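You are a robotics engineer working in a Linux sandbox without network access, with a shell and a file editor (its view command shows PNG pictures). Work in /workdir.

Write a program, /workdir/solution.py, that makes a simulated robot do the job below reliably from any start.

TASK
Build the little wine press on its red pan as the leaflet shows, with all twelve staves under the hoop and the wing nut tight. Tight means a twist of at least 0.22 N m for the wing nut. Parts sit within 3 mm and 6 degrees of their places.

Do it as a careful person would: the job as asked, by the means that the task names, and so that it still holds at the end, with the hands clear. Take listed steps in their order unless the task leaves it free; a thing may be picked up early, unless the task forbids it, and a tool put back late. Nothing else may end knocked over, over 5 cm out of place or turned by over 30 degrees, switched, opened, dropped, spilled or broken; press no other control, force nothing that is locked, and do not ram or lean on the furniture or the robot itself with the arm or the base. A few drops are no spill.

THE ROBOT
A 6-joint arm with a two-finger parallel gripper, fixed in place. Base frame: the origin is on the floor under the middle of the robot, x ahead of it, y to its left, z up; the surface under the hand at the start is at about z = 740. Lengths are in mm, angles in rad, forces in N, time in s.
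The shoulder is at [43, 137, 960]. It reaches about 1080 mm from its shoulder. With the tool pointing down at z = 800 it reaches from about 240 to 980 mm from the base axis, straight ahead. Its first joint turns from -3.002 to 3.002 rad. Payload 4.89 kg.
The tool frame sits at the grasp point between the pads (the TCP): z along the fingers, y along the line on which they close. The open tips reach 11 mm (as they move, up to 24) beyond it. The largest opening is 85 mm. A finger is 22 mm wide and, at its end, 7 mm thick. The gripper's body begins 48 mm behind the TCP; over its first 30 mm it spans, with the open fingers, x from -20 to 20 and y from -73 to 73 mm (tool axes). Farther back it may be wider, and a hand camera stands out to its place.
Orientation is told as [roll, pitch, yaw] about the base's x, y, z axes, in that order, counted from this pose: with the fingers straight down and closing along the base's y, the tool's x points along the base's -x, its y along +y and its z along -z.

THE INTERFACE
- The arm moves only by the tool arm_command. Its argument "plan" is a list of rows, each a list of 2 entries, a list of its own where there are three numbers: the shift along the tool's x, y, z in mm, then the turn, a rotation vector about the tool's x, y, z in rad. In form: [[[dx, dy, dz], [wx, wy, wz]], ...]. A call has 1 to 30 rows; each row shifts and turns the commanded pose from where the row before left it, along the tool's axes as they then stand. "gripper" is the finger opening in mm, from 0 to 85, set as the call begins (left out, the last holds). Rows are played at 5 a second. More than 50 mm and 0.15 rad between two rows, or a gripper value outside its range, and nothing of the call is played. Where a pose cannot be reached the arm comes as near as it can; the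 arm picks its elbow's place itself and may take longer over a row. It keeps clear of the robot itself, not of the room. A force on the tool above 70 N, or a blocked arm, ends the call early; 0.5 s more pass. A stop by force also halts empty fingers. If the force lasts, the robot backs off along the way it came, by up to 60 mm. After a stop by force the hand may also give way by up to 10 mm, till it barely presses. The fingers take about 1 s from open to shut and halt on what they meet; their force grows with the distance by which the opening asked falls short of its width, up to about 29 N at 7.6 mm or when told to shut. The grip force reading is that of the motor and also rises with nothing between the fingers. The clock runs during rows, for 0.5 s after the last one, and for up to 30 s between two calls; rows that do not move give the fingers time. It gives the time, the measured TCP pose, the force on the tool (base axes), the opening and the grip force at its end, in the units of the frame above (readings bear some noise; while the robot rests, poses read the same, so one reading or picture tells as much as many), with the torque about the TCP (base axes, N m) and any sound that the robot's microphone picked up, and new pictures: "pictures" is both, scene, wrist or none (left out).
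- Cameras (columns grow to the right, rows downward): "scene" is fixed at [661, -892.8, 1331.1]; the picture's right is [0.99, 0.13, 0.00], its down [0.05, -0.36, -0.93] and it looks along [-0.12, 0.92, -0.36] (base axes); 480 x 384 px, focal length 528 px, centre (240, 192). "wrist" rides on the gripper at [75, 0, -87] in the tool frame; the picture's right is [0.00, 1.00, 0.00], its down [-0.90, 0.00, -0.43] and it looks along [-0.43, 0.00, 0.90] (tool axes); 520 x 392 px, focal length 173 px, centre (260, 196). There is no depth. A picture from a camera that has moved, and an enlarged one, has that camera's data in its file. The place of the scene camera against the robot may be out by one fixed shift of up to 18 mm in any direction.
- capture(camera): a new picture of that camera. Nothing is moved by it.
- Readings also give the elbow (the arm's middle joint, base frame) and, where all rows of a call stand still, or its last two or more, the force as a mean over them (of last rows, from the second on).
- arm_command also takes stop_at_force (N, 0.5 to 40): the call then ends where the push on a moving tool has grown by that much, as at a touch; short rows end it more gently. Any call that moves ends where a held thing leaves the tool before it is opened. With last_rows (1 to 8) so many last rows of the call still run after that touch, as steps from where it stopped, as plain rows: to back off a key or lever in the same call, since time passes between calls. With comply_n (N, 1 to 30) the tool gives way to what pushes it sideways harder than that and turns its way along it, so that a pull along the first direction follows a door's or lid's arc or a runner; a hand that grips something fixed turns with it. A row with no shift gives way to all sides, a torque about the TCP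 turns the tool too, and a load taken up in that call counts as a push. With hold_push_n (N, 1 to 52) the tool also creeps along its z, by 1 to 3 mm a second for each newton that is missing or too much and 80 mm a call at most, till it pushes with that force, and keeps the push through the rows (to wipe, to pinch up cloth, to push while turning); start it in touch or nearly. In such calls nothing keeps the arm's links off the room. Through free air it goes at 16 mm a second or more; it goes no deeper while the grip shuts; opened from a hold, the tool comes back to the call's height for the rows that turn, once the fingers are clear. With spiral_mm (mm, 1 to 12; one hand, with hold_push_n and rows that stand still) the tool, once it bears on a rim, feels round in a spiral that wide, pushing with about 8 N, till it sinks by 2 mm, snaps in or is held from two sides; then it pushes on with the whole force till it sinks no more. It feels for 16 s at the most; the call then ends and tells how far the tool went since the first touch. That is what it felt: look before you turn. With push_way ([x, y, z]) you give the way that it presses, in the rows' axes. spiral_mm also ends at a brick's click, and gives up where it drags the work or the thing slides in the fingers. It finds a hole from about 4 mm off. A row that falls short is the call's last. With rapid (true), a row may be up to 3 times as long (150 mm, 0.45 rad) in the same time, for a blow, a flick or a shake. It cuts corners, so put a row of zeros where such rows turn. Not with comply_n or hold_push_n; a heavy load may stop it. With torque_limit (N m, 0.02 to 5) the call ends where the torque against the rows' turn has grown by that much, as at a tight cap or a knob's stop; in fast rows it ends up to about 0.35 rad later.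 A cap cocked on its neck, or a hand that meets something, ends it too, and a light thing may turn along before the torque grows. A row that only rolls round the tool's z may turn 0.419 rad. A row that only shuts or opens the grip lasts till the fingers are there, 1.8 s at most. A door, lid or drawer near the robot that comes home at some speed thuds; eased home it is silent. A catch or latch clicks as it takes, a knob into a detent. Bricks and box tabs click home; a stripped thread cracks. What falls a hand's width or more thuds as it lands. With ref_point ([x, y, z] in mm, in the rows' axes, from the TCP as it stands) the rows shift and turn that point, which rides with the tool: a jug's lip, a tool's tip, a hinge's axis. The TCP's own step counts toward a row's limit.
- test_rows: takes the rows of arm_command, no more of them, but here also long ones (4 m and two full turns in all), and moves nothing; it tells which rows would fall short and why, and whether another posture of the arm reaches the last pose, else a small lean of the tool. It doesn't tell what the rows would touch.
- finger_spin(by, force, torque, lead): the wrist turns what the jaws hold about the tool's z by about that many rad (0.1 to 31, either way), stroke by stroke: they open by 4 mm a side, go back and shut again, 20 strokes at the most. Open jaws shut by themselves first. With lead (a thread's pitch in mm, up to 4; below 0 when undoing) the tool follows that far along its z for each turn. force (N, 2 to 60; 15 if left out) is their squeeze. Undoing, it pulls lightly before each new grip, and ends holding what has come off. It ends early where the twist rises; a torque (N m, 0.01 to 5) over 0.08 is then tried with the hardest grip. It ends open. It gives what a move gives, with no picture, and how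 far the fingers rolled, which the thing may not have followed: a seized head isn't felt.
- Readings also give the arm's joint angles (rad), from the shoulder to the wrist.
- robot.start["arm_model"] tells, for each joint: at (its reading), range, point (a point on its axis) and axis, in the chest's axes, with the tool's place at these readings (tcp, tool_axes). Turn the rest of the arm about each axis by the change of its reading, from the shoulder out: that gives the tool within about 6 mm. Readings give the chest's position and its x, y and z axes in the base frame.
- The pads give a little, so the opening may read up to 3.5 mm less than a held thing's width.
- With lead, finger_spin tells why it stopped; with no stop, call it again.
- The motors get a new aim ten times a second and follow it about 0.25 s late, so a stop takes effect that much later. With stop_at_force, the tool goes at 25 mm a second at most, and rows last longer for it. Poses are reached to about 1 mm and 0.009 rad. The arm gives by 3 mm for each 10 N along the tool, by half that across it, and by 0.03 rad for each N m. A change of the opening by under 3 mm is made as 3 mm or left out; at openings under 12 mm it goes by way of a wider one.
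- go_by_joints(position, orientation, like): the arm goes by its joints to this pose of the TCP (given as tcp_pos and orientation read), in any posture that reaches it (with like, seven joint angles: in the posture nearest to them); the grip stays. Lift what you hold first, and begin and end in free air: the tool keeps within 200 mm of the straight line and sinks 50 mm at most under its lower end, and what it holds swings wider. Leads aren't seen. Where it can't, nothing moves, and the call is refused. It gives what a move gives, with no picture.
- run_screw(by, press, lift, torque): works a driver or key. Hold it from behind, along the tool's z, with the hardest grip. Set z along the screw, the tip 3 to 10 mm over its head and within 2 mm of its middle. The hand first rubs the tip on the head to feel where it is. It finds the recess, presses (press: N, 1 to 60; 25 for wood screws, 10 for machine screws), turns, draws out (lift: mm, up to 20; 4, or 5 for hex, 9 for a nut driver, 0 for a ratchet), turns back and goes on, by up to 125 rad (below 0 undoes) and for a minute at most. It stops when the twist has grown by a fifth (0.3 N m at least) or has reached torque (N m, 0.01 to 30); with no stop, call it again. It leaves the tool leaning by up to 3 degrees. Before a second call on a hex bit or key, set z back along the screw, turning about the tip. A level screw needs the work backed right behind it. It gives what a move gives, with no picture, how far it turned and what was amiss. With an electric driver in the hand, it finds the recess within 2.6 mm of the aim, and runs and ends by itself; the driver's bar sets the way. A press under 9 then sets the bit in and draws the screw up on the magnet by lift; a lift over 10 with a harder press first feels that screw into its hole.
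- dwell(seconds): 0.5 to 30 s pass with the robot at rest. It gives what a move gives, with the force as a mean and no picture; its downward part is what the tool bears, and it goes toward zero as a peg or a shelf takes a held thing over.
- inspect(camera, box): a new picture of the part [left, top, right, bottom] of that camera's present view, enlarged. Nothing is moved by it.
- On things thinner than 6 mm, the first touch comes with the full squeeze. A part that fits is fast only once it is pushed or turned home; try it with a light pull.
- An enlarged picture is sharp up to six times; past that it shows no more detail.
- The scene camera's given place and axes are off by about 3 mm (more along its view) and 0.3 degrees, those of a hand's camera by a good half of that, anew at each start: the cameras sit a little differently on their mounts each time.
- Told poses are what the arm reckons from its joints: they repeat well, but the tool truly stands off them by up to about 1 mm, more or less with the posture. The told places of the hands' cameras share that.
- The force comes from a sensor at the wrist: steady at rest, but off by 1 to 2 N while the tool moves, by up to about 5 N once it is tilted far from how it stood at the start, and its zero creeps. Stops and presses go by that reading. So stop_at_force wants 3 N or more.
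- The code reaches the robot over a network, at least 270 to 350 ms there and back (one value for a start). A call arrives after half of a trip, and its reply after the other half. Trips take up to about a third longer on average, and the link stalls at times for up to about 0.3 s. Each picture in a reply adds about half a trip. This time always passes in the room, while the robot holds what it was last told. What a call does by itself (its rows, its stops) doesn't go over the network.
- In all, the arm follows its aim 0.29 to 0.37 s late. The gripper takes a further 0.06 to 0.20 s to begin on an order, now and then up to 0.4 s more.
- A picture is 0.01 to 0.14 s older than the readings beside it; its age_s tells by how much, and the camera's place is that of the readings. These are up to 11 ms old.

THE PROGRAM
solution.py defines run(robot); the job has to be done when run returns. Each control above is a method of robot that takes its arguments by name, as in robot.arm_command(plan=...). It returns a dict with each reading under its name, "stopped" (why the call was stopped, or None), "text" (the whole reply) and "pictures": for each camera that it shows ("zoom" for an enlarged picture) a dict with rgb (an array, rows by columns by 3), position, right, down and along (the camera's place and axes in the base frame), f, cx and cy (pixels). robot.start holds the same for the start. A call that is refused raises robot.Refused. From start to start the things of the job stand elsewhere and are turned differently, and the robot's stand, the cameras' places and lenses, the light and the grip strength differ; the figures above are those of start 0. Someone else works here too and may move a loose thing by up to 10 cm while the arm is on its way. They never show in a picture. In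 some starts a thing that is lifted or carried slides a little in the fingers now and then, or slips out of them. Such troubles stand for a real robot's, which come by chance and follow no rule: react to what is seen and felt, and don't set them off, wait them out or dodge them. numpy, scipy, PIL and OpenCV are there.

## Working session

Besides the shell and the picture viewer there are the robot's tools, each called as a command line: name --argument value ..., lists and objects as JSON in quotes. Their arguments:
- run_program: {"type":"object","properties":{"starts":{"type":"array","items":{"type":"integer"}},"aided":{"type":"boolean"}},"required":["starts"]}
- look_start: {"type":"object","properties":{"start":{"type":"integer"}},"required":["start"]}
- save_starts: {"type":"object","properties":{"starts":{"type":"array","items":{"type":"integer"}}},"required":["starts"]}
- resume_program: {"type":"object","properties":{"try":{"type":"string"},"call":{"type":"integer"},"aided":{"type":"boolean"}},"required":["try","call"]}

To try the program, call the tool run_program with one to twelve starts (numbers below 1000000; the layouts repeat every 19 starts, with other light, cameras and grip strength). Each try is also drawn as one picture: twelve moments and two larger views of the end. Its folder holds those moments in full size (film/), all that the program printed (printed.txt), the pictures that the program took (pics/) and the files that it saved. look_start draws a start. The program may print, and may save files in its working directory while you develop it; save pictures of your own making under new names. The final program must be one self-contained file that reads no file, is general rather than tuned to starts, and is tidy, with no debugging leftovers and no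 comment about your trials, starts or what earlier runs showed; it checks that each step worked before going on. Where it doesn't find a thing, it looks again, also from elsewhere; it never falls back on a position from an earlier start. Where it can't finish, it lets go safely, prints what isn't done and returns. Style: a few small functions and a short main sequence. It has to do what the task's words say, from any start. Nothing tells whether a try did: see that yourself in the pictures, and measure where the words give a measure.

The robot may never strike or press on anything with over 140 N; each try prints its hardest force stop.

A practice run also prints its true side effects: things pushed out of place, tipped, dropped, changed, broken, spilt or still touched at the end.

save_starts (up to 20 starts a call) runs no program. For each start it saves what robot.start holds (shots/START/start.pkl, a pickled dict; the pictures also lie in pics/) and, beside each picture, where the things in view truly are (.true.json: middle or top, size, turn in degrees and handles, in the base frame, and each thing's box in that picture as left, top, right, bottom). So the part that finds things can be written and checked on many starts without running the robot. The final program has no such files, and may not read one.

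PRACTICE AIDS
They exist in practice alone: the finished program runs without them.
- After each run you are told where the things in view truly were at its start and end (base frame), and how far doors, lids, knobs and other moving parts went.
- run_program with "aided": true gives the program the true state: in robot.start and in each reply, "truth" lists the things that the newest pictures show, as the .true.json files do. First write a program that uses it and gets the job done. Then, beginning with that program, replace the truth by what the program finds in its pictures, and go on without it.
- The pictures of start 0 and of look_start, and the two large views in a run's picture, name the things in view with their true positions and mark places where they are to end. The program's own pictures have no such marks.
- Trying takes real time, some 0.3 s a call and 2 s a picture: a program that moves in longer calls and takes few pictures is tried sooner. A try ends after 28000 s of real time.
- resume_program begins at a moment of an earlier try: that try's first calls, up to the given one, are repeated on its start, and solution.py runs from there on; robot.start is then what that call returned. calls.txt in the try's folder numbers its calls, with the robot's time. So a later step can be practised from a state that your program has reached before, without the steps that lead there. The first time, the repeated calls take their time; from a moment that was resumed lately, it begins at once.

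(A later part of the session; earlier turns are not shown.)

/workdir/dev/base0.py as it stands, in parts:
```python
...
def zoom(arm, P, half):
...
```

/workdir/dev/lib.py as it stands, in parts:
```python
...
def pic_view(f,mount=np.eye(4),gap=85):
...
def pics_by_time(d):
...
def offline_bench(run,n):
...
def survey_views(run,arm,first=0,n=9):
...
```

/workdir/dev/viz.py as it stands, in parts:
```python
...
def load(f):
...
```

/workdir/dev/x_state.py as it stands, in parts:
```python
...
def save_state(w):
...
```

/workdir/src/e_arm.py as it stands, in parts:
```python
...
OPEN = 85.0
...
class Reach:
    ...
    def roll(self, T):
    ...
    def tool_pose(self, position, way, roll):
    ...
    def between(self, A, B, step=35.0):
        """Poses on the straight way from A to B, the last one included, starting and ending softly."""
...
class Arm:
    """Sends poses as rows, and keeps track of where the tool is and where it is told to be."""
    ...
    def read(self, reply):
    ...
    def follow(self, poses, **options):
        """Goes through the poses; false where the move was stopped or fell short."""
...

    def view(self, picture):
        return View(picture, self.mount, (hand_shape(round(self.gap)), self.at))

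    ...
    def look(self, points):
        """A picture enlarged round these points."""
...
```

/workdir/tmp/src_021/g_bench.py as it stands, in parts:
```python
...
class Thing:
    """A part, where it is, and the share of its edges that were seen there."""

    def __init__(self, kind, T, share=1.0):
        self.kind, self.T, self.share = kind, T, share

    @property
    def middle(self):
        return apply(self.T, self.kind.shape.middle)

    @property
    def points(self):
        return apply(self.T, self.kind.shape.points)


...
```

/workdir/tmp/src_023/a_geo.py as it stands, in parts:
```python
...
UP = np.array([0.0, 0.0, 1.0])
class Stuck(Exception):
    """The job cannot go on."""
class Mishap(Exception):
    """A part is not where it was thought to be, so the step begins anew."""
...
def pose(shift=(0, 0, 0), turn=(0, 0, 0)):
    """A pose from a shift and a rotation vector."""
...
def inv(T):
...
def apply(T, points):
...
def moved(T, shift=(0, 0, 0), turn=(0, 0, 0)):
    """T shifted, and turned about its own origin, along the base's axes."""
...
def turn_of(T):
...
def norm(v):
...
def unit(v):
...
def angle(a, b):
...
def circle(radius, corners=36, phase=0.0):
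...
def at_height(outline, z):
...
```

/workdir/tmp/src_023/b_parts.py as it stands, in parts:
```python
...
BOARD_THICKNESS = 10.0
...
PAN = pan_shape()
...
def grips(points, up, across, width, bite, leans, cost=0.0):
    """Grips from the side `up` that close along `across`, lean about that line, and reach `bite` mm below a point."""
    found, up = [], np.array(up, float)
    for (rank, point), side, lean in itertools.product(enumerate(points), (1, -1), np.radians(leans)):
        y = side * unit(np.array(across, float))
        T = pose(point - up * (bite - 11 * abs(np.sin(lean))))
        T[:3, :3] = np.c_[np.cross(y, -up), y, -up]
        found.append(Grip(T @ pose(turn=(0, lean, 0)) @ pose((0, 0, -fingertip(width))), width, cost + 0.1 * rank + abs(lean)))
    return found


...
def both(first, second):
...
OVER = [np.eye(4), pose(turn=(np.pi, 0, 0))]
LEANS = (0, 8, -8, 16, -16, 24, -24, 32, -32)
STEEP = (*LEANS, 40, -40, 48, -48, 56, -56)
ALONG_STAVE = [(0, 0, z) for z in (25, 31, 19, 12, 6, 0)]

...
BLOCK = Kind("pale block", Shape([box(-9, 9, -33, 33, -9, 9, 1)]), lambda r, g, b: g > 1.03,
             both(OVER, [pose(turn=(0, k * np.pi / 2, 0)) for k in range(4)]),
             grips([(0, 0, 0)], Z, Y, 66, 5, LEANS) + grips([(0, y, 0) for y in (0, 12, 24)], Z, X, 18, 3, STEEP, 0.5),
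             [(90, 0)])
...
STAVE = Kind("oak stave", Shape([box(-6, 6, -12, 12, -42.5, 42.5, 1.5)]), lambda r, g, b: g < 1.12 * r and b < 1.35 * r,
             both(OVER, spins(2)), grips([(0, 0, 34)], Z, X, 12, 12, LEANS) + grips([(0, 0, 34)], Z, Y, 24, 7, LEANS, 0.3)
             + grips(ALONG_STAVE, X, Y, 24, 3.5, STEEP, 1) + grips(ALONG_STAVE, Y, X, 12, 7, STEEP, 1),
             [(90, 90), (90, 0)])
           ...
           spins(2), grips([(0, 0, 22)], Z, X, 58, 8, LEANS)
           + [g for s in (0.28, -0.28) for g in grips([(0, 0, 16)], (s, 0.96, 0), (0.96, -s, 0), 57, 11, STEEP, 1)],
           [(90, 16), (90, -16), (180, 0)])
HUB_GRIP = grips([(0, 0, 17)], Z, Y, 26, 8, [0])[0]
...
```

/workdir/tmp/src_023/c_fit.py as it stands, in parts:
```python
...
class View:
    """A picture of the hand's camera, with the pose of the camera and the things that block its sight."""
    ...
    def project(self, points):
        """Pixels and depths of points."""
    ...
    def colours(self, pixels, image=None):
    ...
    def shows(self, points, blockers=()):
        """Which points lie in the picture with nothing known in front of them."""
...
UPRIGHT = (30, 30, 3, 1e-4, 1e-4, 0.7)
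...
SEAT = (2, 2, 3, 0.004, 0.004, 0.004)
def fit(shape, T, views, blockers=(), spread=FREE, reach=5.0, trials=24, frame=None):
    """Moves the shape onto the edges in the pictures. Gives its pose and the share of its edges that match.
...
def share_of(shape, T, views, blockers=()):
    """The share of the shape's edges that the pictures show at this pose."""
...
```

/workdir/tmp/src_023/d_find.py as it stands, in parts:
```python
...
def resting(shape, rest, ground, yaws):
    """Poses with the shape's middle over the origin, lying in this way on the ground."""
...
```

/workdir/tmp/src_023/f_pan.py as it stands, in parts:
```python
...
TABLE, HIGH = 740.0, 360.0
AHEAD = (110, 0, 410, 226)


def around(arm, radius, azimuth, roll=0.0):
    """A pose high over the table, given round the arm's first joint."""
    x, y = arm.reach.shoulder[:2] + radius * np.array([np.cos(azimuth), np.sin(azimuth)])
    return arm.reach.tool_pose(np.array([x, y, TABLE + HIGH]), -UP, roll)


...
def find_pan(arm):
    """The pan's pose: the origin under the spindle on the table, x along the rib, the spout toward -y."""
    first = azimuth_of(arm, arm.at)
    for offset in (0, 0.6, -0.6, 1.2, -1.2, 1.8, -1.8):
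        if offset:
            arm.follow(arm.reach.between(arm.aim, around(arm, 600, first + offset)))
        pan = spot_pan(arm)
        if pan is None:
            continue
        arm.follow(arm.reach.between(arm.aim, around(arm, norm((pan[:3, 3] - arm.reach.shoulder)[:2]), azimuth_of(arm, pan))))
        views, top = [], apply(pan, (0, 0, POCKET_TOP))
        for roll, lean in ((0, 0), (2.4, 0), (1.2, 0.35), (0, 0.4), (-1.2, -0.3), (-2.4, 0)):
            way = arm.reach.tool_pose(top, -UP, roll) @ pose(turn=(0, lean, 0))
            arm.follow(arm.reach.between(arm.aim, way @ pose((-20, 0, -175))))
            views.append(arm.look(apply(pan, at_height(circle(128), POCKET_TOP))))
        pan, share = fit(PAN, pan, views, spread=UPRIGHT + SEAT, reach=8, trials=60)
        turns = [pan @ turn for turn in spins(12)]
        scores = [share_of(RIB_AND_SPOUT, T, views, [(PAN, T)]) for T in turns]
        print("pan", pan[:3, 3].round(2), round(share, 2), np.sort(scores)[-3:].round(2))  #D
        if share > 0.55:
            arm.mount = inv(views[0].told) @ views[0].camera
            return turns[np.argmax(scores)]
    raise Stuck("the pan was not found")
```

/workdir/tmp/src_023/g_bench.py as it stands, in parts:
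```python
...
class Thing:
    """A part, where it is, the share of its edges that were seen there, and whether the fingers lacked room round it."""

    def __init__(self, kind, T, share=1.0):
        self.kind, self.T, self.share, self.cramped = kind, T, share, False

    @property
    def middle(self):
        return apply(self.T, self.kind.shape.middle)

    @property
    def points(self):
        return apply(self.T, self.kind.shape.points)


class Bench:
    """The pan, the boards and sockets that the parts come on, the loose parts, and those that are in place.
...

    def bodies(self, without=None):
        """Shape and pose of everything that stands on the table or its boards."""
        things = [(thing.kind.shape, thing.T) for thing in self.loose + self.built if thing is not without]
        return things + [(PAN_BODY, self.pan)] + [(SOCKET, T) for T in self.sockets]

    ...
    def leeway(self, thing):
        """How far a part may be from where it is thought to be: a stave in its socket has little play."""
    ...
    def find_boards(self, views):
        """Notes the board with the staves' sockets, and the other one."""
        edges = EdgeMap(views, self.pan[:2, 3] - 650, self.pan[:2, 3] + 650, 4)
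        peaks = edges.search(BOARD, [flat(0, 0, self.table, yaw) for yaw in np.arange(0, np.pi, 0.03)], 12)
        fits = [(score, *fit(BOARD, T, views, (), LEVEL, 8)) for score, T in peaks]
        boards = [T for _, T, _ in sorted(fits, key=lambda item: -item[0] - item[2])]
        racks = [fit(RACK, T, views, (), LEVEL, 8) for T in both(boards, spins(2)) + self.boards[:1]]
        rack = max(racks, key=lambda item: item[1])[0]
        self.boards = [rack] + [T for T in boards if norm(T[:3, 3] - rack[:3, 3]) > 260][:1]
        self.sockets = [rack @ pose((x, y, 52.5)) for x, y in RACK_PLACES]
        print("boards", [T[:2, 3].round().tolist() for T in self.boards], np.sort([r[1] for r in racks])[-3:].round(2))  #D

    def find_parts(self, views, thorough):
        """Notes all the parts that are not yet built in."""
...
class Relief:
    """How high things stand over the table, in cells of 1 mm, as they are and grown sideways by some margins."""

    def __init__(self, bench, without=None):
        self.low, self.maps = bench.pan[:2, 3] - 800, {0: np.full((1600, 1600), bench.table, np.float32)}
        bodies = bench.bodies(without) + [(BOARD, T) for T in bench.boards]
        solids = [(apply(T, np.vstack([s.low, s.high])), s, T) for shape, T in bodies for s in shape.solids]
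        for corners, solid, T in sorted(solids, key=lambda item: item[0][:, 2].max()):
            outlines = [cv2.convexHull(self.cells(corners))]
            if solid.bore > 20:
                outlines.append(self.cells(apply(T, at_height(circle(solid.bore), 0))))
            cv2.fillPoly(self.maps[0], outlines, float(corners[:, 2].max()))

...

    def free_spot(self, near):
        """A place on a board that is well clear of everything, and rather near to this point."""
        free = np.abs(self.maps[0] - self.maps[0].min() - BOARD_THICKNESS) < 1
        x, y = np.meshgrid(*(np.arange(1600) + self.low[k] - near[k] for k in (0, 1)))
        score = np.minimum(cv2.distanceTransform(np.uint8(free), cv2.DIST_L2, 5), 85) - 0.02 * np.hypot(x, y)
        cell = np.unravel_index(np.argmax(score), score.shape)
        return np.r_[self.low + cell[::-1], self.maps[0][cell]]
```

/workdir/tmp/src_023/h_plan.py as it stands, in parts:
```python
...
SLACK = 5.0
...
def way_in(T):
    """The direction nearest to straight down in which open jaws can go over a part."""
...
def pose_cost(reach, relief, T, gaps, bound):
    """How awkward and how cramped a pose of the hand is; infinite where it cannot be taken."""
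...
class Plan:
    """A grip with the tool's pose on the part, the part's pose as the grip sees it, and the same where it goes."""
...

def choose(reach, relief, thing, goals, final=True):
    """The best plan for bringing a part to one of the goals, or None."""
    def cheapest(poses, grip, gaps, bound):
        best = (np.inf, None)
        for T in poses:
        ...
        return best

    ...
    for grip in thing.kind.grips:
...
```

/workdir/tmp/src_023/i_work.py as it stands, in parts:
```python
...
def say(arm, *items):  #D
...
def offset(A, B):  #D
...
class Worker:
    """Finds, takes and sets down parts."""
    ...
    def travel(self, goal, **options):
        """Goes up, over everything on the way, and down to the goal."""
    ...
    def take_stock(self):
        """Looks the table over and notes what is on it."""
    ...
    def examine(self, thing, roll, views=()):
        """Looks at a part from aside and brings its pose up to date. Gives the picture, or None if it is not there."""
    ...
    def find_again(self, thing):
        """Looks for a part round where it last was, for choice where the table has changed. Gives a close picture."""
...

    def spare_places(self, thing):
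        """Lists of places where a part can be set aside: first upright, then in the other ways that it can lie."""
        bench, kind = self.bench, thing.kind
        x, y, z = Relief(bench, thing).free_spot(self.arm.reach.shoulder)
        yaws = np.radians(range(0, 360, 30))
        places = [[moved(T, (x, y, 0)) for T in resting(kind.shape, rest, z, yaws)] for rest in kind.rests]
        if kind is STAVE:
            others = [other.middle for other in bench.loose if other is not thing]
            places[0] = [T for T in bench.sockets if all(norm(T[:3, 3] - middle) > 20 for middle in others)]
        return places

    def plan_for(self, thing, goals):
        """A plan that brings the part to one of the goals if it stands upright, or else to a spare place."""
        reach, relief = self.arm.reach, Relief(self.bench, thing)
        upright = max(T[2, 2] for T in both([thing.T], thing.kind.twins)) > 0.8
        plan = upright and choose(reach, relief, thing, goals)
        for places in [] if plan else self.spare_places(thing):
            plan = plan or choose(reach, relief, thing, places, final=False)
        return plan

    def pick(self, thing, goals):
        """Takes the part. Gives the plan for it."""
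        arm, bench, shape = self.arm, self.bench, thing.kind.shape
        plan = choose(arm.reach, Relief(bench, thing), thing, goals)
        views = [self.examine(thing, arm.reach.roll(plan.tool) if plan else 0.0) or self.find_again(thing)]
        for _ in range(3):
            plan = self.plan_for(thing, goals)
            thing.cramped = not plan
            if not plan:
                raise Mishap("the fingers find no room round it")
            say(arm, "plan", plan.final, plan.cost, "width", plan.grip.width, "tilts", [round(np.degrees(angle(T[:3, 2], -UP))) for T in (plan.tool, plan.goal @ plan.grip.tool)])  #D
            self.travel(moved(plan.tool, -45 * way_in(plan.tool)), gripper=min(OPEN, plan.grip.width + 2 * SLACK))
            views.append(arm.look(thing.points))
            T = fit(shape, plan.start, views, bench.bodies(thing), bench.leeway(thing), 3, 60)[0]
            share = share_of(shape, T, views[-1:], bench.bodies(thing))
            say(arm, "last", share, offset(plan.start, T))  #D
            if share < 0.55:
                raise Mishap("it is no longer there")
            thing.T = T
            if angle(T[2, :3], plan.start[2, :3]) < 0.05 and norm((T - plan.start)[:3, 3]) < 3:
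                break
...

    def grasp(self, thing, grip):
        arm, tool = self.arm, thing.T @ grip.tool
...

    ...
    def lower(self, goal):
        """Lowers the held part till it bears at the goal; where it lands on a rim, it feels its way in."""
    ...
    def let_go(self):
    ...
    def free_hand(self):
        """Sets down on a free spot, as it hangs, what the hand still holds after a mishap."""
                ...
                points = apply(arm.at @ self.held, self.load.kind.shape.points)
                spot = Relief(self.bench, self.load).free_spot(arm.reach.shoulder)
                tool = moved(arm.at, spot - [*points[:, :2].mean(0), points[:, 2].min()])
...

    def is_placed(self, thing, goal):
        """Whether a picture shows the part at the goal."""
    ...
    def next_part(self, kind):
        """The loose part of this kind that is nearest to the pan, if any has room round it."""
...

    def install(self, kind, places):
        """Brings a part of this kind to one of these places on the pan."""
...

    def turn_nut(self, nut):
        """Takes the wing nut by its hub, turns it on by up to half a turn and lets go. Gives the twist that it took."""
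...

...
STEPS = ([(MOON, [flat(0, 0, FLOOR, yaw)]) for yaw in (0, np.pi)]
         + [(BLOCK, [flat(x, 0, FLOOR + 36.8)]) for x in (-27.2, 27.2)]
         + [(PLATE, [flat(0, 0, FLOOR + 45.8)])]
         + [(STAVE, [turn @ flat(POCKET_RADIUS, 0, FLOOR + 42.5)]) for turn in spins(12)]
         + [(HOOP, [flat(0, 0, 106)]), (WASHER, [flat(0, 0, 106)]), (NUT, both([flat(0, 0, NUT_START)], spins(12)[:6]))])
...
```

View /workdir/runs/028_start41/cmp.png

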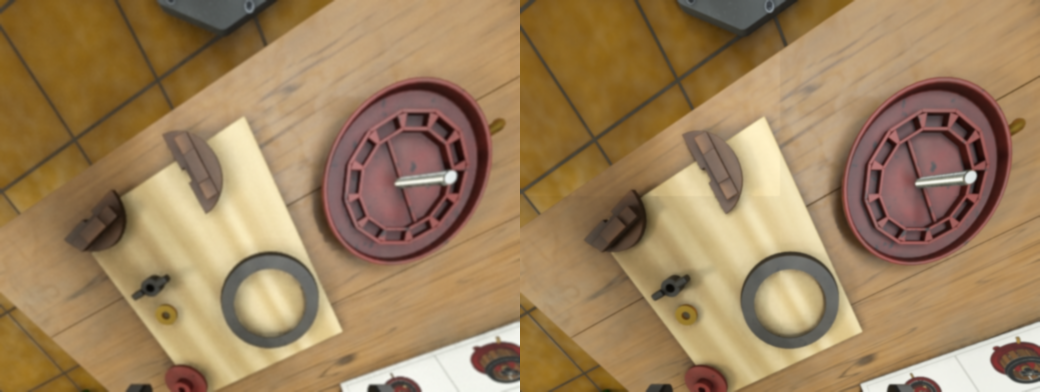

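```bash
cd /workdir; cat > tmp/t1.py <<'E'
exec(open('/workdir/dev/lib.py').read())
for run in ('023_start41','023_start42'):
    arm,bench,w=offline_bench(run,0)
    vs=survey_views(run,arm,30)
    print(run,len(vs),arm.mount.round(4)[:3].tolist(), share_of(PAN,bench.pan,vs))
    for v in vs:
        T,s=fit(PAN,bench.pan,[v],spread=(5,5,5,1e-4,1e-4,.01),reach=4)
        print(round(share_of(PAN,bench.pan,[v]),2),round(s,2),(T-bench.pan)[:3,3].round(1),end=' | ')
    print()
d=glob.glob('runs/028_start41/pics/*zoom.png');d.sort()
arm,bench,w=offline_bench('023_start41',0)
a=pic_view(d[5],arm.mount); ps=[viz.load(f) for f in d[6:10]]
whole=np.vstack([np.hstack([p['rgb'] for p in ps[:2]]),np.hstack([p['rgb'] for p in ps[2:]])])
b=View({**ps[0],'f':ps[0]['f']/2,'cx':ps[0]['cx']/2,'cy':ps[0]['cy']/2,'rgb':cv2.resize(whole,None,fx=.5,fy=.5,interpolation=cv2.INTER_AREA)},arm.mount)
print([fit(PAN,bench.pan,[v],spread=(5,5,5,1e-4,1e-4,.01),reach=4)[1] for v in (a,b)])
raw=np.float32(viz.load(d[5])['rgb'])
for s1,amt in ((0.8,0),(0.01,0),(0.01,1),(0.5,1),(0.01,2)):
    im=cv2.GaussianBlur(raw,(0,0),s1); a.image=im+amt*(im-cv2.GaussianBlur(im,(0,0),1.5))
    print(s1,amt,fit(PAN,bench.pan,[a],spread=(5,5,5,1e-4,1e-4,.01),reach=4)[1])
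cv2.imwrite('tmp/a.png',np.hstack([cv2.resize(x[60:280,300:520,::-1],None,fx=3,fy=3,interpolation=cv2.INTER_CUBIC) for x in (np.uint8(raw),cv2.resize(whole,None,fx=.5,fy=.5,interpolation=cv2.INTER_AREA))]))
E
python3 tmp/t1.py
```

```text
023_start41 9 [[1.0, 0.0067, 0.0032, -0.2657], [-0.0067, 1.0, -0.0023, 0.8277], [-0.0032, 0.0022, 1.0, -0.6923]] 0.4314704674926113
0.0 0.0 [0. 0. 0.] | 0.0 0.0 [0. 0. 0.] | 0.29 0.76 [-1.6 -2.   0.7] | 0.0 0.0 [0. 0. 0.] | 0.61 0.72 [ 0.4 -0.2  3.9] | 0.27 0.86 [ 2.6 -1.  -0.5] | 0.32 0.64 [0.9 2.2 2.9] | 0.0 0.0 [0. 0. 0.] | 0.0 0.0 [0. 0. 0.] | 
023_start42 9 [[1.0, 0.004, -0.0012, -0.8337], [-0.004, 1.0, -0.0019, 0.0893], [0.0012, 0.0019, 1.0, 1.5082]] 0.7822577401626399
0.75 0.81 [-0.5  0.3  1.5] | 0.83 0.95 [-0.1  0.4  0.6] | 0.76 0.89 [-0.1  0.3  0.8] | 0.74 0.91 [-0.5  0.3 -0.4] | 0.83 0.86 [-0.1 -0.3  1. ] | 0.81 0.88 [-0.2 -0.3  0.1] | 0.76 0.8 [ 0.6 -0.1  1. ] | 0.5 0.89 [-0.3 -0.4  0.3] | 0.0 0.0 [0. 0. 0.] | 
[np.float64(0.7015351633943755), np.float64(0.8386140543258148)]
0.8 0 0.7015351633943755
0.01 0 0.802632527916889
0.01 1 0.8585251413289924
0.5 1 0.8489383344380217
0.01 2 0.8654113776769404
```

View /workdir/tmp/a.png

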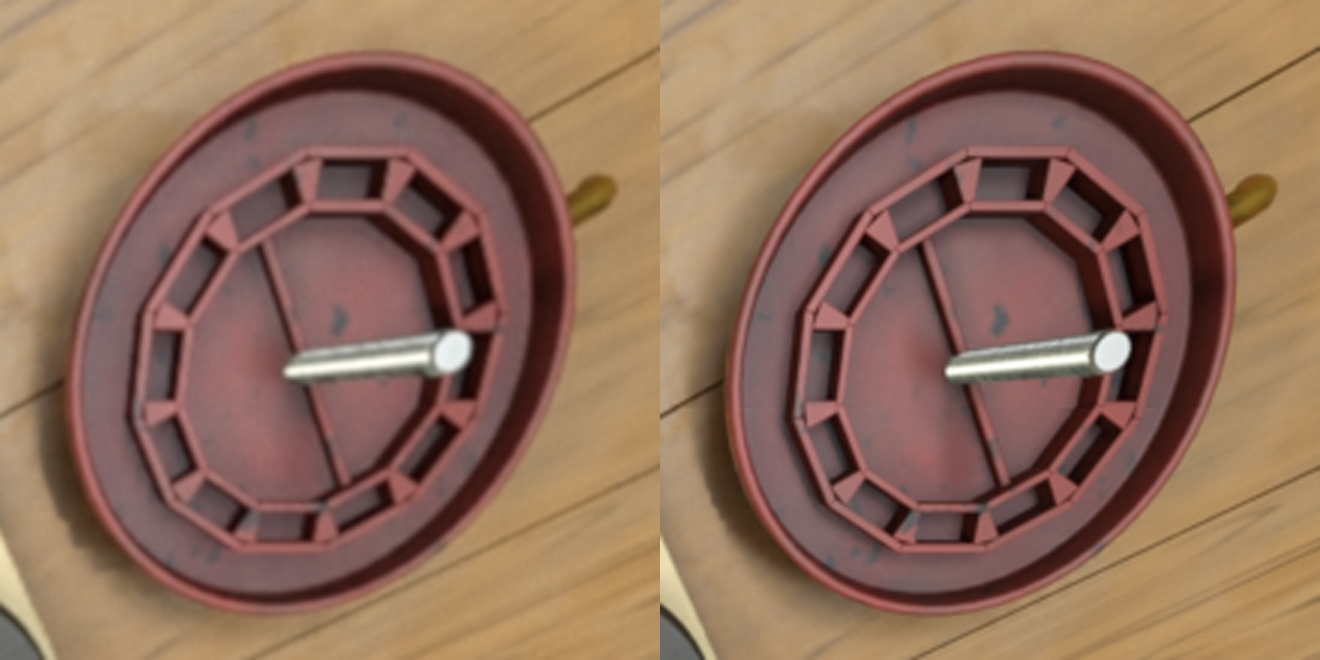

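```bash
cd /workdir; cat > tmp/t1.py <<'E'
exec(open('/workdir/dev/lib.py').read())
for run in ('023_start40','023_start41','023_start42','023_start43'):
    arm,bench,w=offline_bench(run,0)
    d=glob.glob('/workdir/runs/'+run+'*')[0]; m=pics_by_time(d); ts=sorted(m)
    close=[t for t in ts if t<=30.5+(run[-2:] in('40','43'))*8 and viz.load(m[t])['f']>330][-6:]
    cl=[pic_view(m[t],arm.mount) for t in close]
    vs=survey_views(run,arm,close[-1])
    pr=lambda M:np.r_[M[:3,3].round(1),(1000*turn_of(M)).round(1)].tolist()
    print(run,close,pr(arm.mount), round(share_of(PAN,bench.pan,cl),2),round(share_of(PAN,bench.pan,vs),2))
    pan=bench.pan
    for it in range(2):
        pan,s=fit(PAN,pan,cl+vs,spread=UPRIGHT+SEAT,reach=5,trials=40)
        print('   ',pr(inv(cl[0].told)@cl[0].camera),pr(inv(bench.pan)@pan),round(share_of(PAN,pan,cl),2),round(share_of(PAN,pan,vs),2),[round(share_of(PAN,pan,[v]),2) for v in vs])
E
python3 tmp/t1.py | sed 's/np.float64//g'
```

```text
023_start40 [7.0, 12.8, 17.8, 22.0, 27.1, 31.3] [1.0, -0.8, 2.5, -0.5, 1.1, -3.0] 0.87 0.73
    [0.9, -1.1, 2.7, -1.7, 0.8, -0.7] [-0.0, -0.0, 0.1, 0.0, -0.0, -2.3] 0.85 0.88 [0.0, 0.0, (0.87), (0.89), (0.88), (0.89), (0.87), 0.0, 0.0]
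    [0.9, -1.1, 2.7, -1.7, 0.8, -0.7] [-0.0, -0.0, 0.1, 0.0, -0.0, -2.3] 0.85 0.88 [0.0, 0.0, (0.87), (0.89), (0.88), (0.89), (0.87), 0.0, 0.0]
023_start41 [1.3, 7.2, 12.8, 17.5, 21.6, 26.7] [-0.3, 0.8, -0.7, 2.3, 3.2, -6.7] 0.68 0.43
    [-0.3, 0.7, -0.3, 2.6, 0.9, 2.2] [-0.1, 0.0, 0.0, -0.0, -0.0, -9.0] 0.72 0.7 [0.0, 0.0, (0.75), 0.0, (0.68), (0.75), (0.64), 0.0, 0.0]
    [-0.3, 0.7, -0.3, 2.6, 0.9, 2.2] [-0.0, 0.0, 0.0, -0.0, -0.0, -9.0] 0.72 0.7 [0.0, 0.0, (0.76), 0.0, (0.68), (0.75), (0.64), 0.0, 0.0]
023_start42 [6.9, 12.5, 17.3, 21.1, 26.1, 29.8] [-0.8, 0.1, 1.5, 1.9, -1.2, -4.0] 0.85 0.78
    [-0.5, 0.1, 1.7, 2.2, -2.6, -2.9] [-0.0, 0.0, 0.1, -0.0, 0.0, -1.4] 0.83 0.85 [(0.8), (0.95), (0.87), (0.86), (0.84), (0.88), (0.8), (0.6), 0.0]
    [-0.5, 0.1, 1.7, 2.2, -2.6, -2.9] [-0.0, 0.0, 0.1, -0.0, 0.0, -1.4] 0.83 0.85 [(0.8), (0.95), (0.87), (0.86), (0.84), (0.88), (0.8), (0.6), 0.0]
023_start43 [7.3, 13.0, 17.7, 21.8, 26.8, 30.6] [-1.1, -0.4, -0.4, 1.3, -2.3, 0.9] 0.81 0.63
    [-1.0, -0.9, -0.2, -0.1, -2.2, -1.3] [0.0, -0.0, -0.0, -0.0, -0.0, 2.1] 0.79 0.77 [0.0, 0.0, (0.81), (0.91), (0.72), (0.8), (0.72), 0.0, 0.0]
    [-1.0, -0.9, -0.2, -0.1, -2.2, -1.3] [0.0, -0.0, -0.0, -0.0, -0.1, 2.1] 0.79 0.77 [0.0, 0.0, (0.81), (0.91), (0.72), (0.8), (0.72), 0.0, 0.0]
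```

```bash
cd /workdir; python3 - <<'E'
p='/workdir/src/g_bench.py'; s=open(p).read()
s=s.replace("""        boards = [T for _, T, _ in sorted(fits, key=lambda item: -item[0] - item[2])]
""","""        boards = [T for _, T, _ in sorted(fits, key=lambda item: -item[0] - item[2]) if norm((T - self.pan)[:2, 3]) > 180]
""")
open(p,'w').write(s)
E
cat > tmp/t1.py <<'E'
exec(open('/workdir/dev/lib.py').read())
run='023_start41'
arm,bench,w=offline_bench(run,0)
d=glob.glob('/workdir/runs/'+run+'*')[0]; m=pics_by_time(d); ts=sorted(m)
cl=[pic_view(m[t],arm.mount) for t in [7.2, 12.8, 17.5, 21.6, 26.7]]
vs=survey_views(run,arm,31)
pan,s=fit(PAN,bench.pan,cl+vs,spread=UPRIGHT+SEAT,reach=5,trials=40)
arm.mount=inv(cl[0].told)@cl[0].camera
for first in (31,170,345,471):
    views=survey_views(run,arm,first,9 if first==31 else 11)
    bench=Bench(pan); ring=apply(pan,at_height(circle(135,60),0))
    bench.wood=np.median([c for v in views for c in v.colours(v.project(ring)[0][None])[0][v.shows(ring)]],0)
    bench.find_boards(views); bench.find_parts(views,False)
    print([(t.kind.name[:6],t.middle.round().astype(int).tolist(),round(np.degrees(angle(t.T[:3,2],UP)))) for t in bench.loose if t.kind is not STAVE])
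E
time python3 tmp/t1.py | sed 's/np.float64//g'
```

```text
boards [[317.0, 708.0], [734.0, 292.0]] [0.09 0.13 0.57]
racked [0.62, 0.62, 0.64, 0.65, 0.66, 0.66, 0.68, 0.69, 0.7, 0.7, 0.72, 0.72]
hoop [0.8, 0.19]; half-moon board [0.66, 0.57, 0.21]; red plate [0.66, 0.02]; wing nut [0.57, 0.24]; brass washer [0.7, 0.17]; pale block [0.83, 0.74, 0.44]; 
[('hoop', [735, 373, 758], 0), ('half-m', [704, 125, 765], 1), ('half-m', [592, 235, 765], 1), ('red pl', [918, 280, 759], 14), ('wing n', [759, 203, 766], 1), ('brass ', [801, 228, 754], 2), ('pale b', [209, 819, 748], 2), ('pale b', [364, 904, 756], 19)]
boards [[317.0, 708.0], [733.0, 293.0]] [0.13 0.14 0.58]
racked [0.61, 0.63, 0.67, 0.67, 0.67, 0.68, 0.68, 0.69, 0.71, 0.71, 0.73, 0.74]
hoop [0.76]; half-moon board [0.69, 0.59, 0.18]; red plate [0.66, 0.11]; wing nut [0.6, 0.13]; brass washer [0.72, 0.23]; pale block [0.77, 0.61, 0.3]; 
[('hoop', [735, 373, 758], 0), ('half-m', [592, 235, 766], 1), ('half-m', [704, 125, 765], 0), ('red pl', [917, 280, 759], 15), ('wing n', [758, 203, 766], 0), ('brass ', [800, 228, 754], 4), ('pale b', [364, 904, 756], 19), ('pale b', [208, 820, 749], 10)]
boards [[317.0, 708.0], [734.0, 292.0]] [0.24 0.58 0.59]
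racked [0.62, 0.62, 0.63, 0.64, 0.64, 0.64, 0.67, 0.69, 0.69, 0.7, 0.71, 0.74]
hoop [0.79, 0.18]; half-moon board [0.25, 0.19, 0.18]; red plate [0.67, -0.05]; wing nut [0.55, 0.14]; brass washer [0.71, 0.26]; pale block [0.76, 0.26, 0.23]; 
[('hoop', [735, 373, 758], 1), ('half-m', [204, 818, 755], 9), ('half-m', [720, 435, 754], 7), ('red pl', [918, 280, 759], 14), ('wing n', [759, 203, 766], 2), ('brass ', [801, 228, 754], 2), ('pale b', [365, 905, 755], 19), ('pale b', [703, 713, 752], 35)]
boards [[317.0, 708.0], [733.0, 293.0]] [0.1  0.17 0.58]
racked [0.64, 0.65, 0.65, 0.66, 0.66, 0.66, 0.66, 0.66, 0.67, 0.68, 0.7, 0.72]
hoop [0.78, 0.19]; half-moon board [0.21, 0.16, 0.12]; red plate [0.68, -0.03]; wing nut [0.6, 0.15]; brass washer [0.74, 0.17]; pale block [0.78, 0.18, 0.16]; 
[('hoop', [735, 373, 758], 0), ('half-m', [718, 435, 753], 4), ('half-m', [790, 369, 761], 11), ('red pl', [918, 280, 759], 15), ('wing n', [759, 203, 766], 1), ('brass ', [801, 228, 754], 3), ('pale b', [364, 904, 757], 18), ('pale b', [653, 302, 756], 12)]
real	2m24.231s
user	2m35.940s
sys	0m1.575s
```

```bash
cd /workdir; python3 - <<'E'
p='/workdir/src/e_arm.py'; s=open(p).read()
old=open('/workdir/tmp/src_023/e_arm.py').read()
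s=s[:s.index('    def view(self, picture)')]+old[old.index('    def view(self, picture)'):]
open(p,'w').write(s)

p='/workdir/src/f_pan.py'; s=open(p).read()
s=s.replace('''    """A pose high over the table, given round the arm's first joint."""
''','''    """A pose high over the table, given round the arm's first joint and short of the mast."""
    azimuth = np.clip(azimuth, -1.7, 2.0)
''')
s=s.replace('''        for roll, lean in ((0, 0), (2.4, 0), (1.2, 0.35), (0, 0.4), (-1.2, -0.3), (-2.4, 0)):
            way = arm.reach.tool_pose(top, -UP, roll) @ pose(turn=(0, lean, 0))
            arm.follow(arm.reach.between(arm.aim, way @ pose((-20, 0, -175))))
''','''        for roll, lean, *place in PAN_VIEWS:
            way = arm.reach.tool_pose(top, -UP, roll) @ pose(turn=(0, lean, 0))
            arm.follow(arm.reach.between(arm.aim, way @ pose(place)))
''')
s=s.replace('''AHEAD = (110, 0, 410, 226)
''','''AHEAD = (110, 0, 410, 226)
PAN_VIEWS = ([(roll, lean, -20, 0, -175) for roll, lean in ((2.4, 0), (1.2, 0.35), (0, 0.4), (-1.2, -0.3), (-2.4, 0))]
             + [(0, 0, -60, y, -300) for y in (-230, 230)])
''')
open(p,'w').write(s)

p='/workdir/src/b_parts.py'; s=open(p).read()
s=s.replace('''LEANS = (0, 8, -8, 16, -16, 24, -24, 32, -32)
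STEEP = (*LEANS, 40, -40, 48, -48, 56, -56)
''','''LEANS = (0, 5, -5, 10, -10, 16, -16, 23, -23, 30, -30)
STEEP = (*LEANS, 37, -37, 45, -45, 54, -54)
''')
s=s.replace('''grips([(0, 0, 0)], Z, Y, 66, 5, LEANS)''','''grips([(0, 0, 0)], Z, Y, 66, 5, STEEP)''')
s=s.replace('''           + [g for s in (0.28, -0.28) for g in grips([(0, 0, 16)], (s, 0.96, 0), (0.96, -s, 0), 57, 11, STEEP, 1)],
           [(90, 16), (90, -16), (180, 0)])''','''           + [g for s in (0, 0.14, -0.14, 0.28, -0.28) for g in grips([(0, 0, 19)], Y + s * X, X - s * Y, 57, 9.5, STEEP, 1 + abs(s))]
           + grips([(0, 0, -0.5)], Y, X, 26, 7, LEANS[:1], 1.5) + grips([(x, 0, 21.7) for x in (25, -25)], Y, Z, 20, 7, LEANS, 1.5),
           [(90, 0), (90, 16), (90, -16), (180, 0)])''')
s=s.replace('''    found, up = [], np.array(up, float)
''','''    found, up = [], unit(np.array(up, float))
''')
open(p,'w').write(s)
E
grep -n "def grips" -A10 src/b_parts.py; ls runs | grep -E "^(010|011|012)" | tr '\n' ' '; ls runs/012*/pan.pkl runs/011*/pan.pkl runs/010*/pan.pkl 2>/dev/null | tr '\n' ' '
```

```text
48:def grips(points, up, across, width, bite, leans, cost=0.0):
49-    """Grips from the side `up` that close along `across`, lean about that line, and reach `bite` mm below a point."""
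50-    found, up = [], unit(np.array(up, float))
51-    for (rank, point), side, lean in itertools.product(enumerate(points), (1, -1), np.radians(leans)):
52-        y = side * unit(np.array(across, float))
53-        T = pose(point - up * (bite - 11 * abs(np.sin(lean))))
54-        T[:3, :3] = np.c_[np.cross(y, -up), y, -up]
55-        found.append(Grip(T @ pose(turn=(0, lean, 0)) @ pose((0, 0, -fingertip(width))), width, cost + 0.1 * rank + abs(lean)))
56-    return found
57-
58-
010_start2 011_start0 011_start6 012_start19 012_start21 012_start22 012_start23 012_start24 012_start25 012_start26 012_start27 012_start28 012_start29 runs/012_start19/pan.pkl runs/012_start21/pan.pkl runs/012_start22/pan.pkl runs/012_start23/pan.pkl runs/012_start25/pan.pkl runs/012_start26/pan.pkl runs/012_start27/pan.pkl 
```

```bash
cd /workdir; ls runs/006_start3/pics runs/012_start19/pics | tr '\n' ' ' | cut -c1-1500; cat dev/x_survey.py; ls runs/006_start3 runs/012_start24
```

```text
runs/006_start3/pics: 000_scene.json 000_scene.png 000_wrist.json 000_wrist.png 002_zoom.json 002_zoom.png 005_zoom.json 005_zoom.png 007_zoom.json 007_zoom.png 010_zoom.json 010_zoom.png 012_zoom.json 012_zoom.png  runs/012_start19/pics: 000_scene.json 000_scene.png 000_wrist.json 000_wrist.png 001_zoom.json 001_zoom.png 002_zoom.json 002_zoom.png 003_zoom.json 003_zoom.png 004_zoom.json 004_zoom.png 007_zoom.json 007_zoom.png 008_zoom.json 008_zoom.png 012_zoom.json 012_zoom.png 015_zoom.json 015_zoom.png 017_zoom.json 017_zoom.png 020_zoom.json 020_zoom.png 023_zoom.json 023_zoom.png 025_zoom.json 025_zoom.png 031_zoom.json 031_zoom.png 034_zoom.json 034_zoom.png 036_zoom.json 036_zoom.png 039_zoom.json 039_zoom.png 041_zoom.json 041_zoom.png 044_zoom.json 044_zoom.png 045_zoom.json 045_zoom.png 047_zoom.json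 047_zoom.png 050_zoom.json 050_zoom.png 052_zoom.json 052_zoom.png 055_zoom.json 055_zoom.png 057_zoom.json 057_zoom.png 

def run(robot):
    import pickle
    arm = Arm(robot)
    pan = find_pan(arm)
    pickle.dump((pan, arm.mount), open('pan.pkl','wb'))
    az = azimuth_of(arm, pan)
    arm.line(moved(arm.aim, (0,0,TABLE+HIGH-arm.aim[2,3])),40)
    for k in range(11):
        arm.follow(arm.reach.between(arm.aim, around(arm, (780,560)[k%2], az+0.2*(k-5))))
        arm.look(window=AHEAD)
        if k == 5:
            arm.look(window=(0,0,520,392))
runs/006_start3:
calls.txt
film
film.png
pics
printed.txt
solution.py

runs/012_start24:
calls.txt
film
film.png
pics
printed.txt
solution.py
```

```bash
cd /workdir; python3 - <<'E'
p='/workdir/src/b_parts.py'; s=open(p).read()
s=s.replace('''for s in (0, 0.14, -0.14, 0.28, -0.28) for g in grips([(0, 0, 19)], Y + s * X, X - s * Y, 57, 9.5, STEEP, 1 + abs(s))]
           + grips([(0, 0, -0.5)], Y, X, 26, 7, LEANS[:1], 1.5) + grips([(x, 0, 21.7) for x in (25, -25)], Y, Z, 20, 7, LEANS, 1.5),''',
'''for s in (0, 0.08, -0.08, 0.16, -0.16) for g in grips([(0, 0, 19)], Y + s * X, X - s * Y, 57, 9.5, STEEP, 1 + abs(s))]
           + grips([(x, 0, 21.7) for x in (28, -28)], Y, Z, 20, 7, LEANS[:7], 0.5) + grips([(0, 0, -1)], Y, X, 26, 6, [0], 1),''')
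open(p,'w').write(s)

p='/workdir/src/g_bench.py'; s=open(p).read()
s=s.replace('''    """A part, where it is, the share of its edges that were seen there, and whether the fingers lacked room round it."""

    def __init__(self, kind, T, share=1.0):
        self.kind, self.T, self.share, self.cramped = kind, T, share, False
''','''    """A part, where it is, and the share of its edges that were seen there.

    `cramped` tells that the fingers lacked room round it; `failed` are poses of the tool that did not get hold of it.
    """

    def __init__(self, kind, T, share=1.0):
        self.kind, self.T, self.share, self.cramped, self.failed = kind, T, share, False, []
''')
s=s.replace('''    def bodies(self, without=None):''','''    def bodies(self, *without):''')
s=s.replace("if thing is not without]","if thing not in without]")
s=s.replace('''    def __init__(self, bench, without=None):
        self.low''','''    def __init__(self, bench, *without):
        self.low''')
s=s.replace("bodies = bench.bodies(without) +","bodies = bench.bodies(*without) +")
a=s.index('    def free_spot')
s=s[:a]+'''    def free_spots(self):
        """Two places on the boards, far apart, that are well clear of everything and rather near to the pan."""
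        free = np.abs(self.maps[0] - self.maps[0].min() - BOARD_THICKNESS) < 1
        rows, columns = np.indices(free.shape)
        score = np.minimum(cv2.distanceTransform(np.uint8(free), cv2.DIST_L2, 5), 85) - 0.02 * np.hypot(rows - 800, columns - 800)
        for _ in range(2):
            cell = np.unravel_index(np.argmax(score), score.shape)
            score[np.hypot(rows - cell[0], columns - cell[1]) < 300] = -np.inf
            yield np.r_[self.low + cell[::-1], self.maps[0][cell]]
'''
open(p,'w').write(s)

p='/workdir/src/h_plan.py'; s=open(p).read()
a=s.index('def choose')
s=s[:a]+'''def likeness(A, B):
    """How alike two poses of the tool are as grips, from 0 to 1."""
    return np.exp(-norm((A - B)[:3, 3]) / 30 - 2 * norm(np.cross(A[:3, 1], B[:3, 1])) - 2 * angle(A[:3, 2], B[:3, 2]))


def choose(reach, relief, thing, goals, final=True):
    """The best plan for bringing a part to one of the goals, or None."""
    def cheapest(poses, grip, gaps, bound):
        best = (np.inf, None)
        for T in poses:
            tool = T @ grip.tool
            cost = pose_cost(reach, relief, tool, gaps, min(bound, best[0])) + sum(likeness(tool, other) for other in thing.failed)
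            best = min(best, (cost, T), key=lambda item: item[0])
        return best

    best, starts, ends = None, both([thing.T], thing.kind.twins), both(goals, thing.kind.twins)
    for grip in thing.kind.grips:
        bound = (best.cost if best else 9.0) - grip.cost
        first, start = cheapest(starts, grip, (grip.width, min(OPEN, grip.width + 2 * SLACK)), bound)
        second, goal = cheapest(ends if first < bound else [], grip, (grip.width, grip.width + SLACK), bound - first)
        if first + second < bound:
            best = Plan(grip.cost + first + second, grip, start, goal, final)
    return best
'''
open(p,'w').write(s)

p='/workdir/src/i_work.py'; s=open(p).read()
a=s.index('    def spare_places'); b=s.index('    def grasp')
s=s[:a]+'''    def spare_places(self, thing):
        """Lists of places where a part can be set aside: in a socket, upright, and in the other ways that it can lie."""
        bench, kind = self.bench, thing.kind
        if kind is STAVE:
            yield [T for T in bench.sockets if all(norm(T[:3, 3] - other.middle) > 20 for other in bench.loose)]
        for rest, (x, y, z) in itertools.product(kind.rests, Relief(bench).free_spots()):
            yield [moved(T, (x, y, 0)) for T in resting(kind.shape, rest, z, np.radians(range(0, 360, 30)))]

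    def plan_for(self, thing, goals, without=()):
        """A plan that brings the part to one of the goals if it stands upright, or else to a spare place."""
        reach, relief = self.arm.reach, Relief(self.bench, thing, *without)
        upright = max(T[2, 2] for T in both([thing.T], thing.kind.twins)) > 0.8
        spares = (choose(reach, relief, thing, places, final=False) for places in self.spare_places(thing))
        return upright and choose(reach, relief, thing, goals) or next(filter(None, spares), None)

    def approach(self, thing, plan, views):
        """Brings the open fingers over the part and looks at it once more. False if it lies otherwise than planned."""
        arm, bench, shape = self.arm, self.bench, thing.kind.shape
        say(arm, "plan", plan.final, plan.cost, "width", plan.grip.width, "tilts", [round(np.degrees(angle(T[:3, 2], -UP))) for T in (plan.tool, plan.goal @ plan.grip.tool)])  #D
        self.travel(moved(plan.tool, -45 * way_in(plan.tool)), gripper=min(OPEN, plan.grip.width + 2 * SLACK))
        views.append(arm.look(thing.points))
        T = fit(shape, plan.start, views, bench.bodies(thing), bench.leeway(thing), 3, 60)[0]
        share = share_of(shape, T, views[-1:], bench.bodies(thing))
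        say(arm, "last", share, offset(plan.start, T))  #D
        if share < 0.55:
            raise Mishap("it is no longer there")
        thing.T = T
        return angle(T[2, :3], plan.start[2, :3]) < 0.05 and norm((T - plan.start)[:3, 3]) < 3

    def pick(self, thing, goals):
        """Takes the part. Gives the plan for it."""
        plan = self.plan_for(thing, goals)
        views = [self.examine(thing, self.arm.reach.roll(plan.tool) if plan else 0.0) or self.find_again(thing)]
        for last in (False, False, True):
            plan = self.plan_for(thing, goals)
            thing.cramped = not plan
            if not plan:
                raise Mishap("the fingers find no room round it")
            try:
                if self.approach(thing, plan, views) or last:
                    self.grasp(thing, plan.grip)
                    return plan
            except Mishap:
                thing.failed.append(plan.tool)
                raise

'''+s[b:]
s=s.replace("spot = Relief(self.bench, self.load).free_spot(arm.reach.shoulder)","spot = next(Relief(self.bench, self.load).free_spots())")
a=s.index('    def install'); b=s.index('    def turn_nut')
s=s[:a]+'''    def bring(self, thing, goals):
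        """Takes the part to one of the goals, or first to a spare place. True once it is at a goal."""
        plan = self.pick(thing, goals)
        self.lower(plan.goal)
        self.let_go()
        return plan.final and self.is_placed(thing, plan.goal)

    def make_room(self, thing, goals):
        """Sets aside a neighbour that keeps the fingers from the part."""
        others = sorted(self.bench.loose, key=lambda other: norm(other.middle - thing.middle))
        for count in range(1, 5):
            if self.plan_for(thing, goals, others[:count]):
                return count > 1 and self.bring(others[count - 1], [])

    def install(self, kind, places):
        """Brings a part of this kind to one of these places on the pan."""
        bench, thing, mishaps = self.bench, None, 0
        for _ in range(16):
            try:
                self.free_hand()
                if self.stale:
                    self.take_stock()
                thing = thing if thing in bench.loose and not thing.cramped else self.next_part(kind)
                if thing.cramped:
                    self.make_room(thing, both([bench.pan], places))
                if self.bring(thing, both([bench.pan], places)):
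                    bench.loose.remove(thing)
                    return bench.built.append(thing)
            except Mishap as mishap:
                print(f"{kind.name}: {mishap}; trying again")
                mishaps += 1
                self.stale |= mishaps % 4 == 0
        raise Stuck(f"the {kind.name} could not be put in its place")

'''+s[b:]
open(p,'w').write(s)
E
cat > dev/x_b.py <<'E'

def run(robot):
    import time, io
    arm = Arm(robot)
    w = Worker(arm, Bench(find_pan(arm))); bench = w.bench
    w.take_stock(); save_state(w)
    print("mount", np.r_[arm.mount[:3,3].round(1),(1000*turn_of(arm.mount)).round(1)].tolist())
    print([(t.kind.name[:6],t.middle.round().astype(int).tolist(),round(np.degrees(np.arccos(max(T[2,2] for T in both([t.T],t.kind.twins)))))) for t in bench.loose if t.kind is not STAVE])
E
dev/build.sh dev/x_state.py dev/x_b.py
cat > tmp/t1.py <<'E'
exec(open('/workdir/dev/lib.py').read())
def pr(p): return p and (p.final,round(p.cost,2),p.grip.width,[round(np.degrees(angle(T[:3, 2], -UP))) for T in (p.tool, p.goal @ p.grip.tool)],p.goal[:3,3].round().tolist(),p.goal[2,:3].round(2).tolist())
for run in ('023_start40','023_start43'):
    arm,bench,w=offline_bench(run,19); t=bench.loose[0]
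    for k in range(3):
        t0=time.time();p=w.plan_for(t,both([bench.pan],STEPS[19][1])); print(run,pr(p),round(time.time()-t0,1))
        if not p or p.final: break
        t.T=p.goal
arm,bench,w=offline_bench('023_start41',3); t=[t for t in bench.loose if t.kind is BLOCK][0]; t.T=moved(t.T,(0,0,-5.5))
others = sorted(bench.loose, key=lambda other: norm(other.middle - t.middle))
for c in range(1,4):
    t0=time.time();print(c,pr(w.plan_for(t,both([bench.pan],STEPS[3][1]),others[:c])),round(time.time()-t0,1))
print(pr(w.plan_for(others[1],[])))
E
python3 tmp/t1.py | sed 's/np.float64//g'
```

```text
1364 solution.py
023_start40 (False, (0.86), 20, [11, 5], [639.0, -356.0, 763.0], [0.0, 1.0, 0.0]) 0.5
023_start40 (False, (1.32), 58, [60, 30], [549.0, -438.0, 750.0], [0.0, 0.0, 1.0]) 0.2
023_start40 (True, (0.0), 58, [0, 0], [612.0, -149.0, 860.0], [0.0, 0.0, 1.0]) 0.0
023_start43 (False, (2.4), 57, [30, 60], [731.0, 202.0, 749.0], [0.0, 0.0, 1.0]) 0.4
023_start43 (True, (0.03), 58, [0, 0], [556.0, 377.0, 860.0], [-0.0, -0.0, 1.0]) 0.0
1 None 0.7
2 None 0.7
3 (False, (1.21), 66, [21, 37], [663.0, 241.0, 759.0], [0.0, 0.0, 1.0]) 0.4
(False, (0.21), 12, [5, 5], [663.0, 241.0, 793.0], [0.0, 0.0, 1.0])
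```

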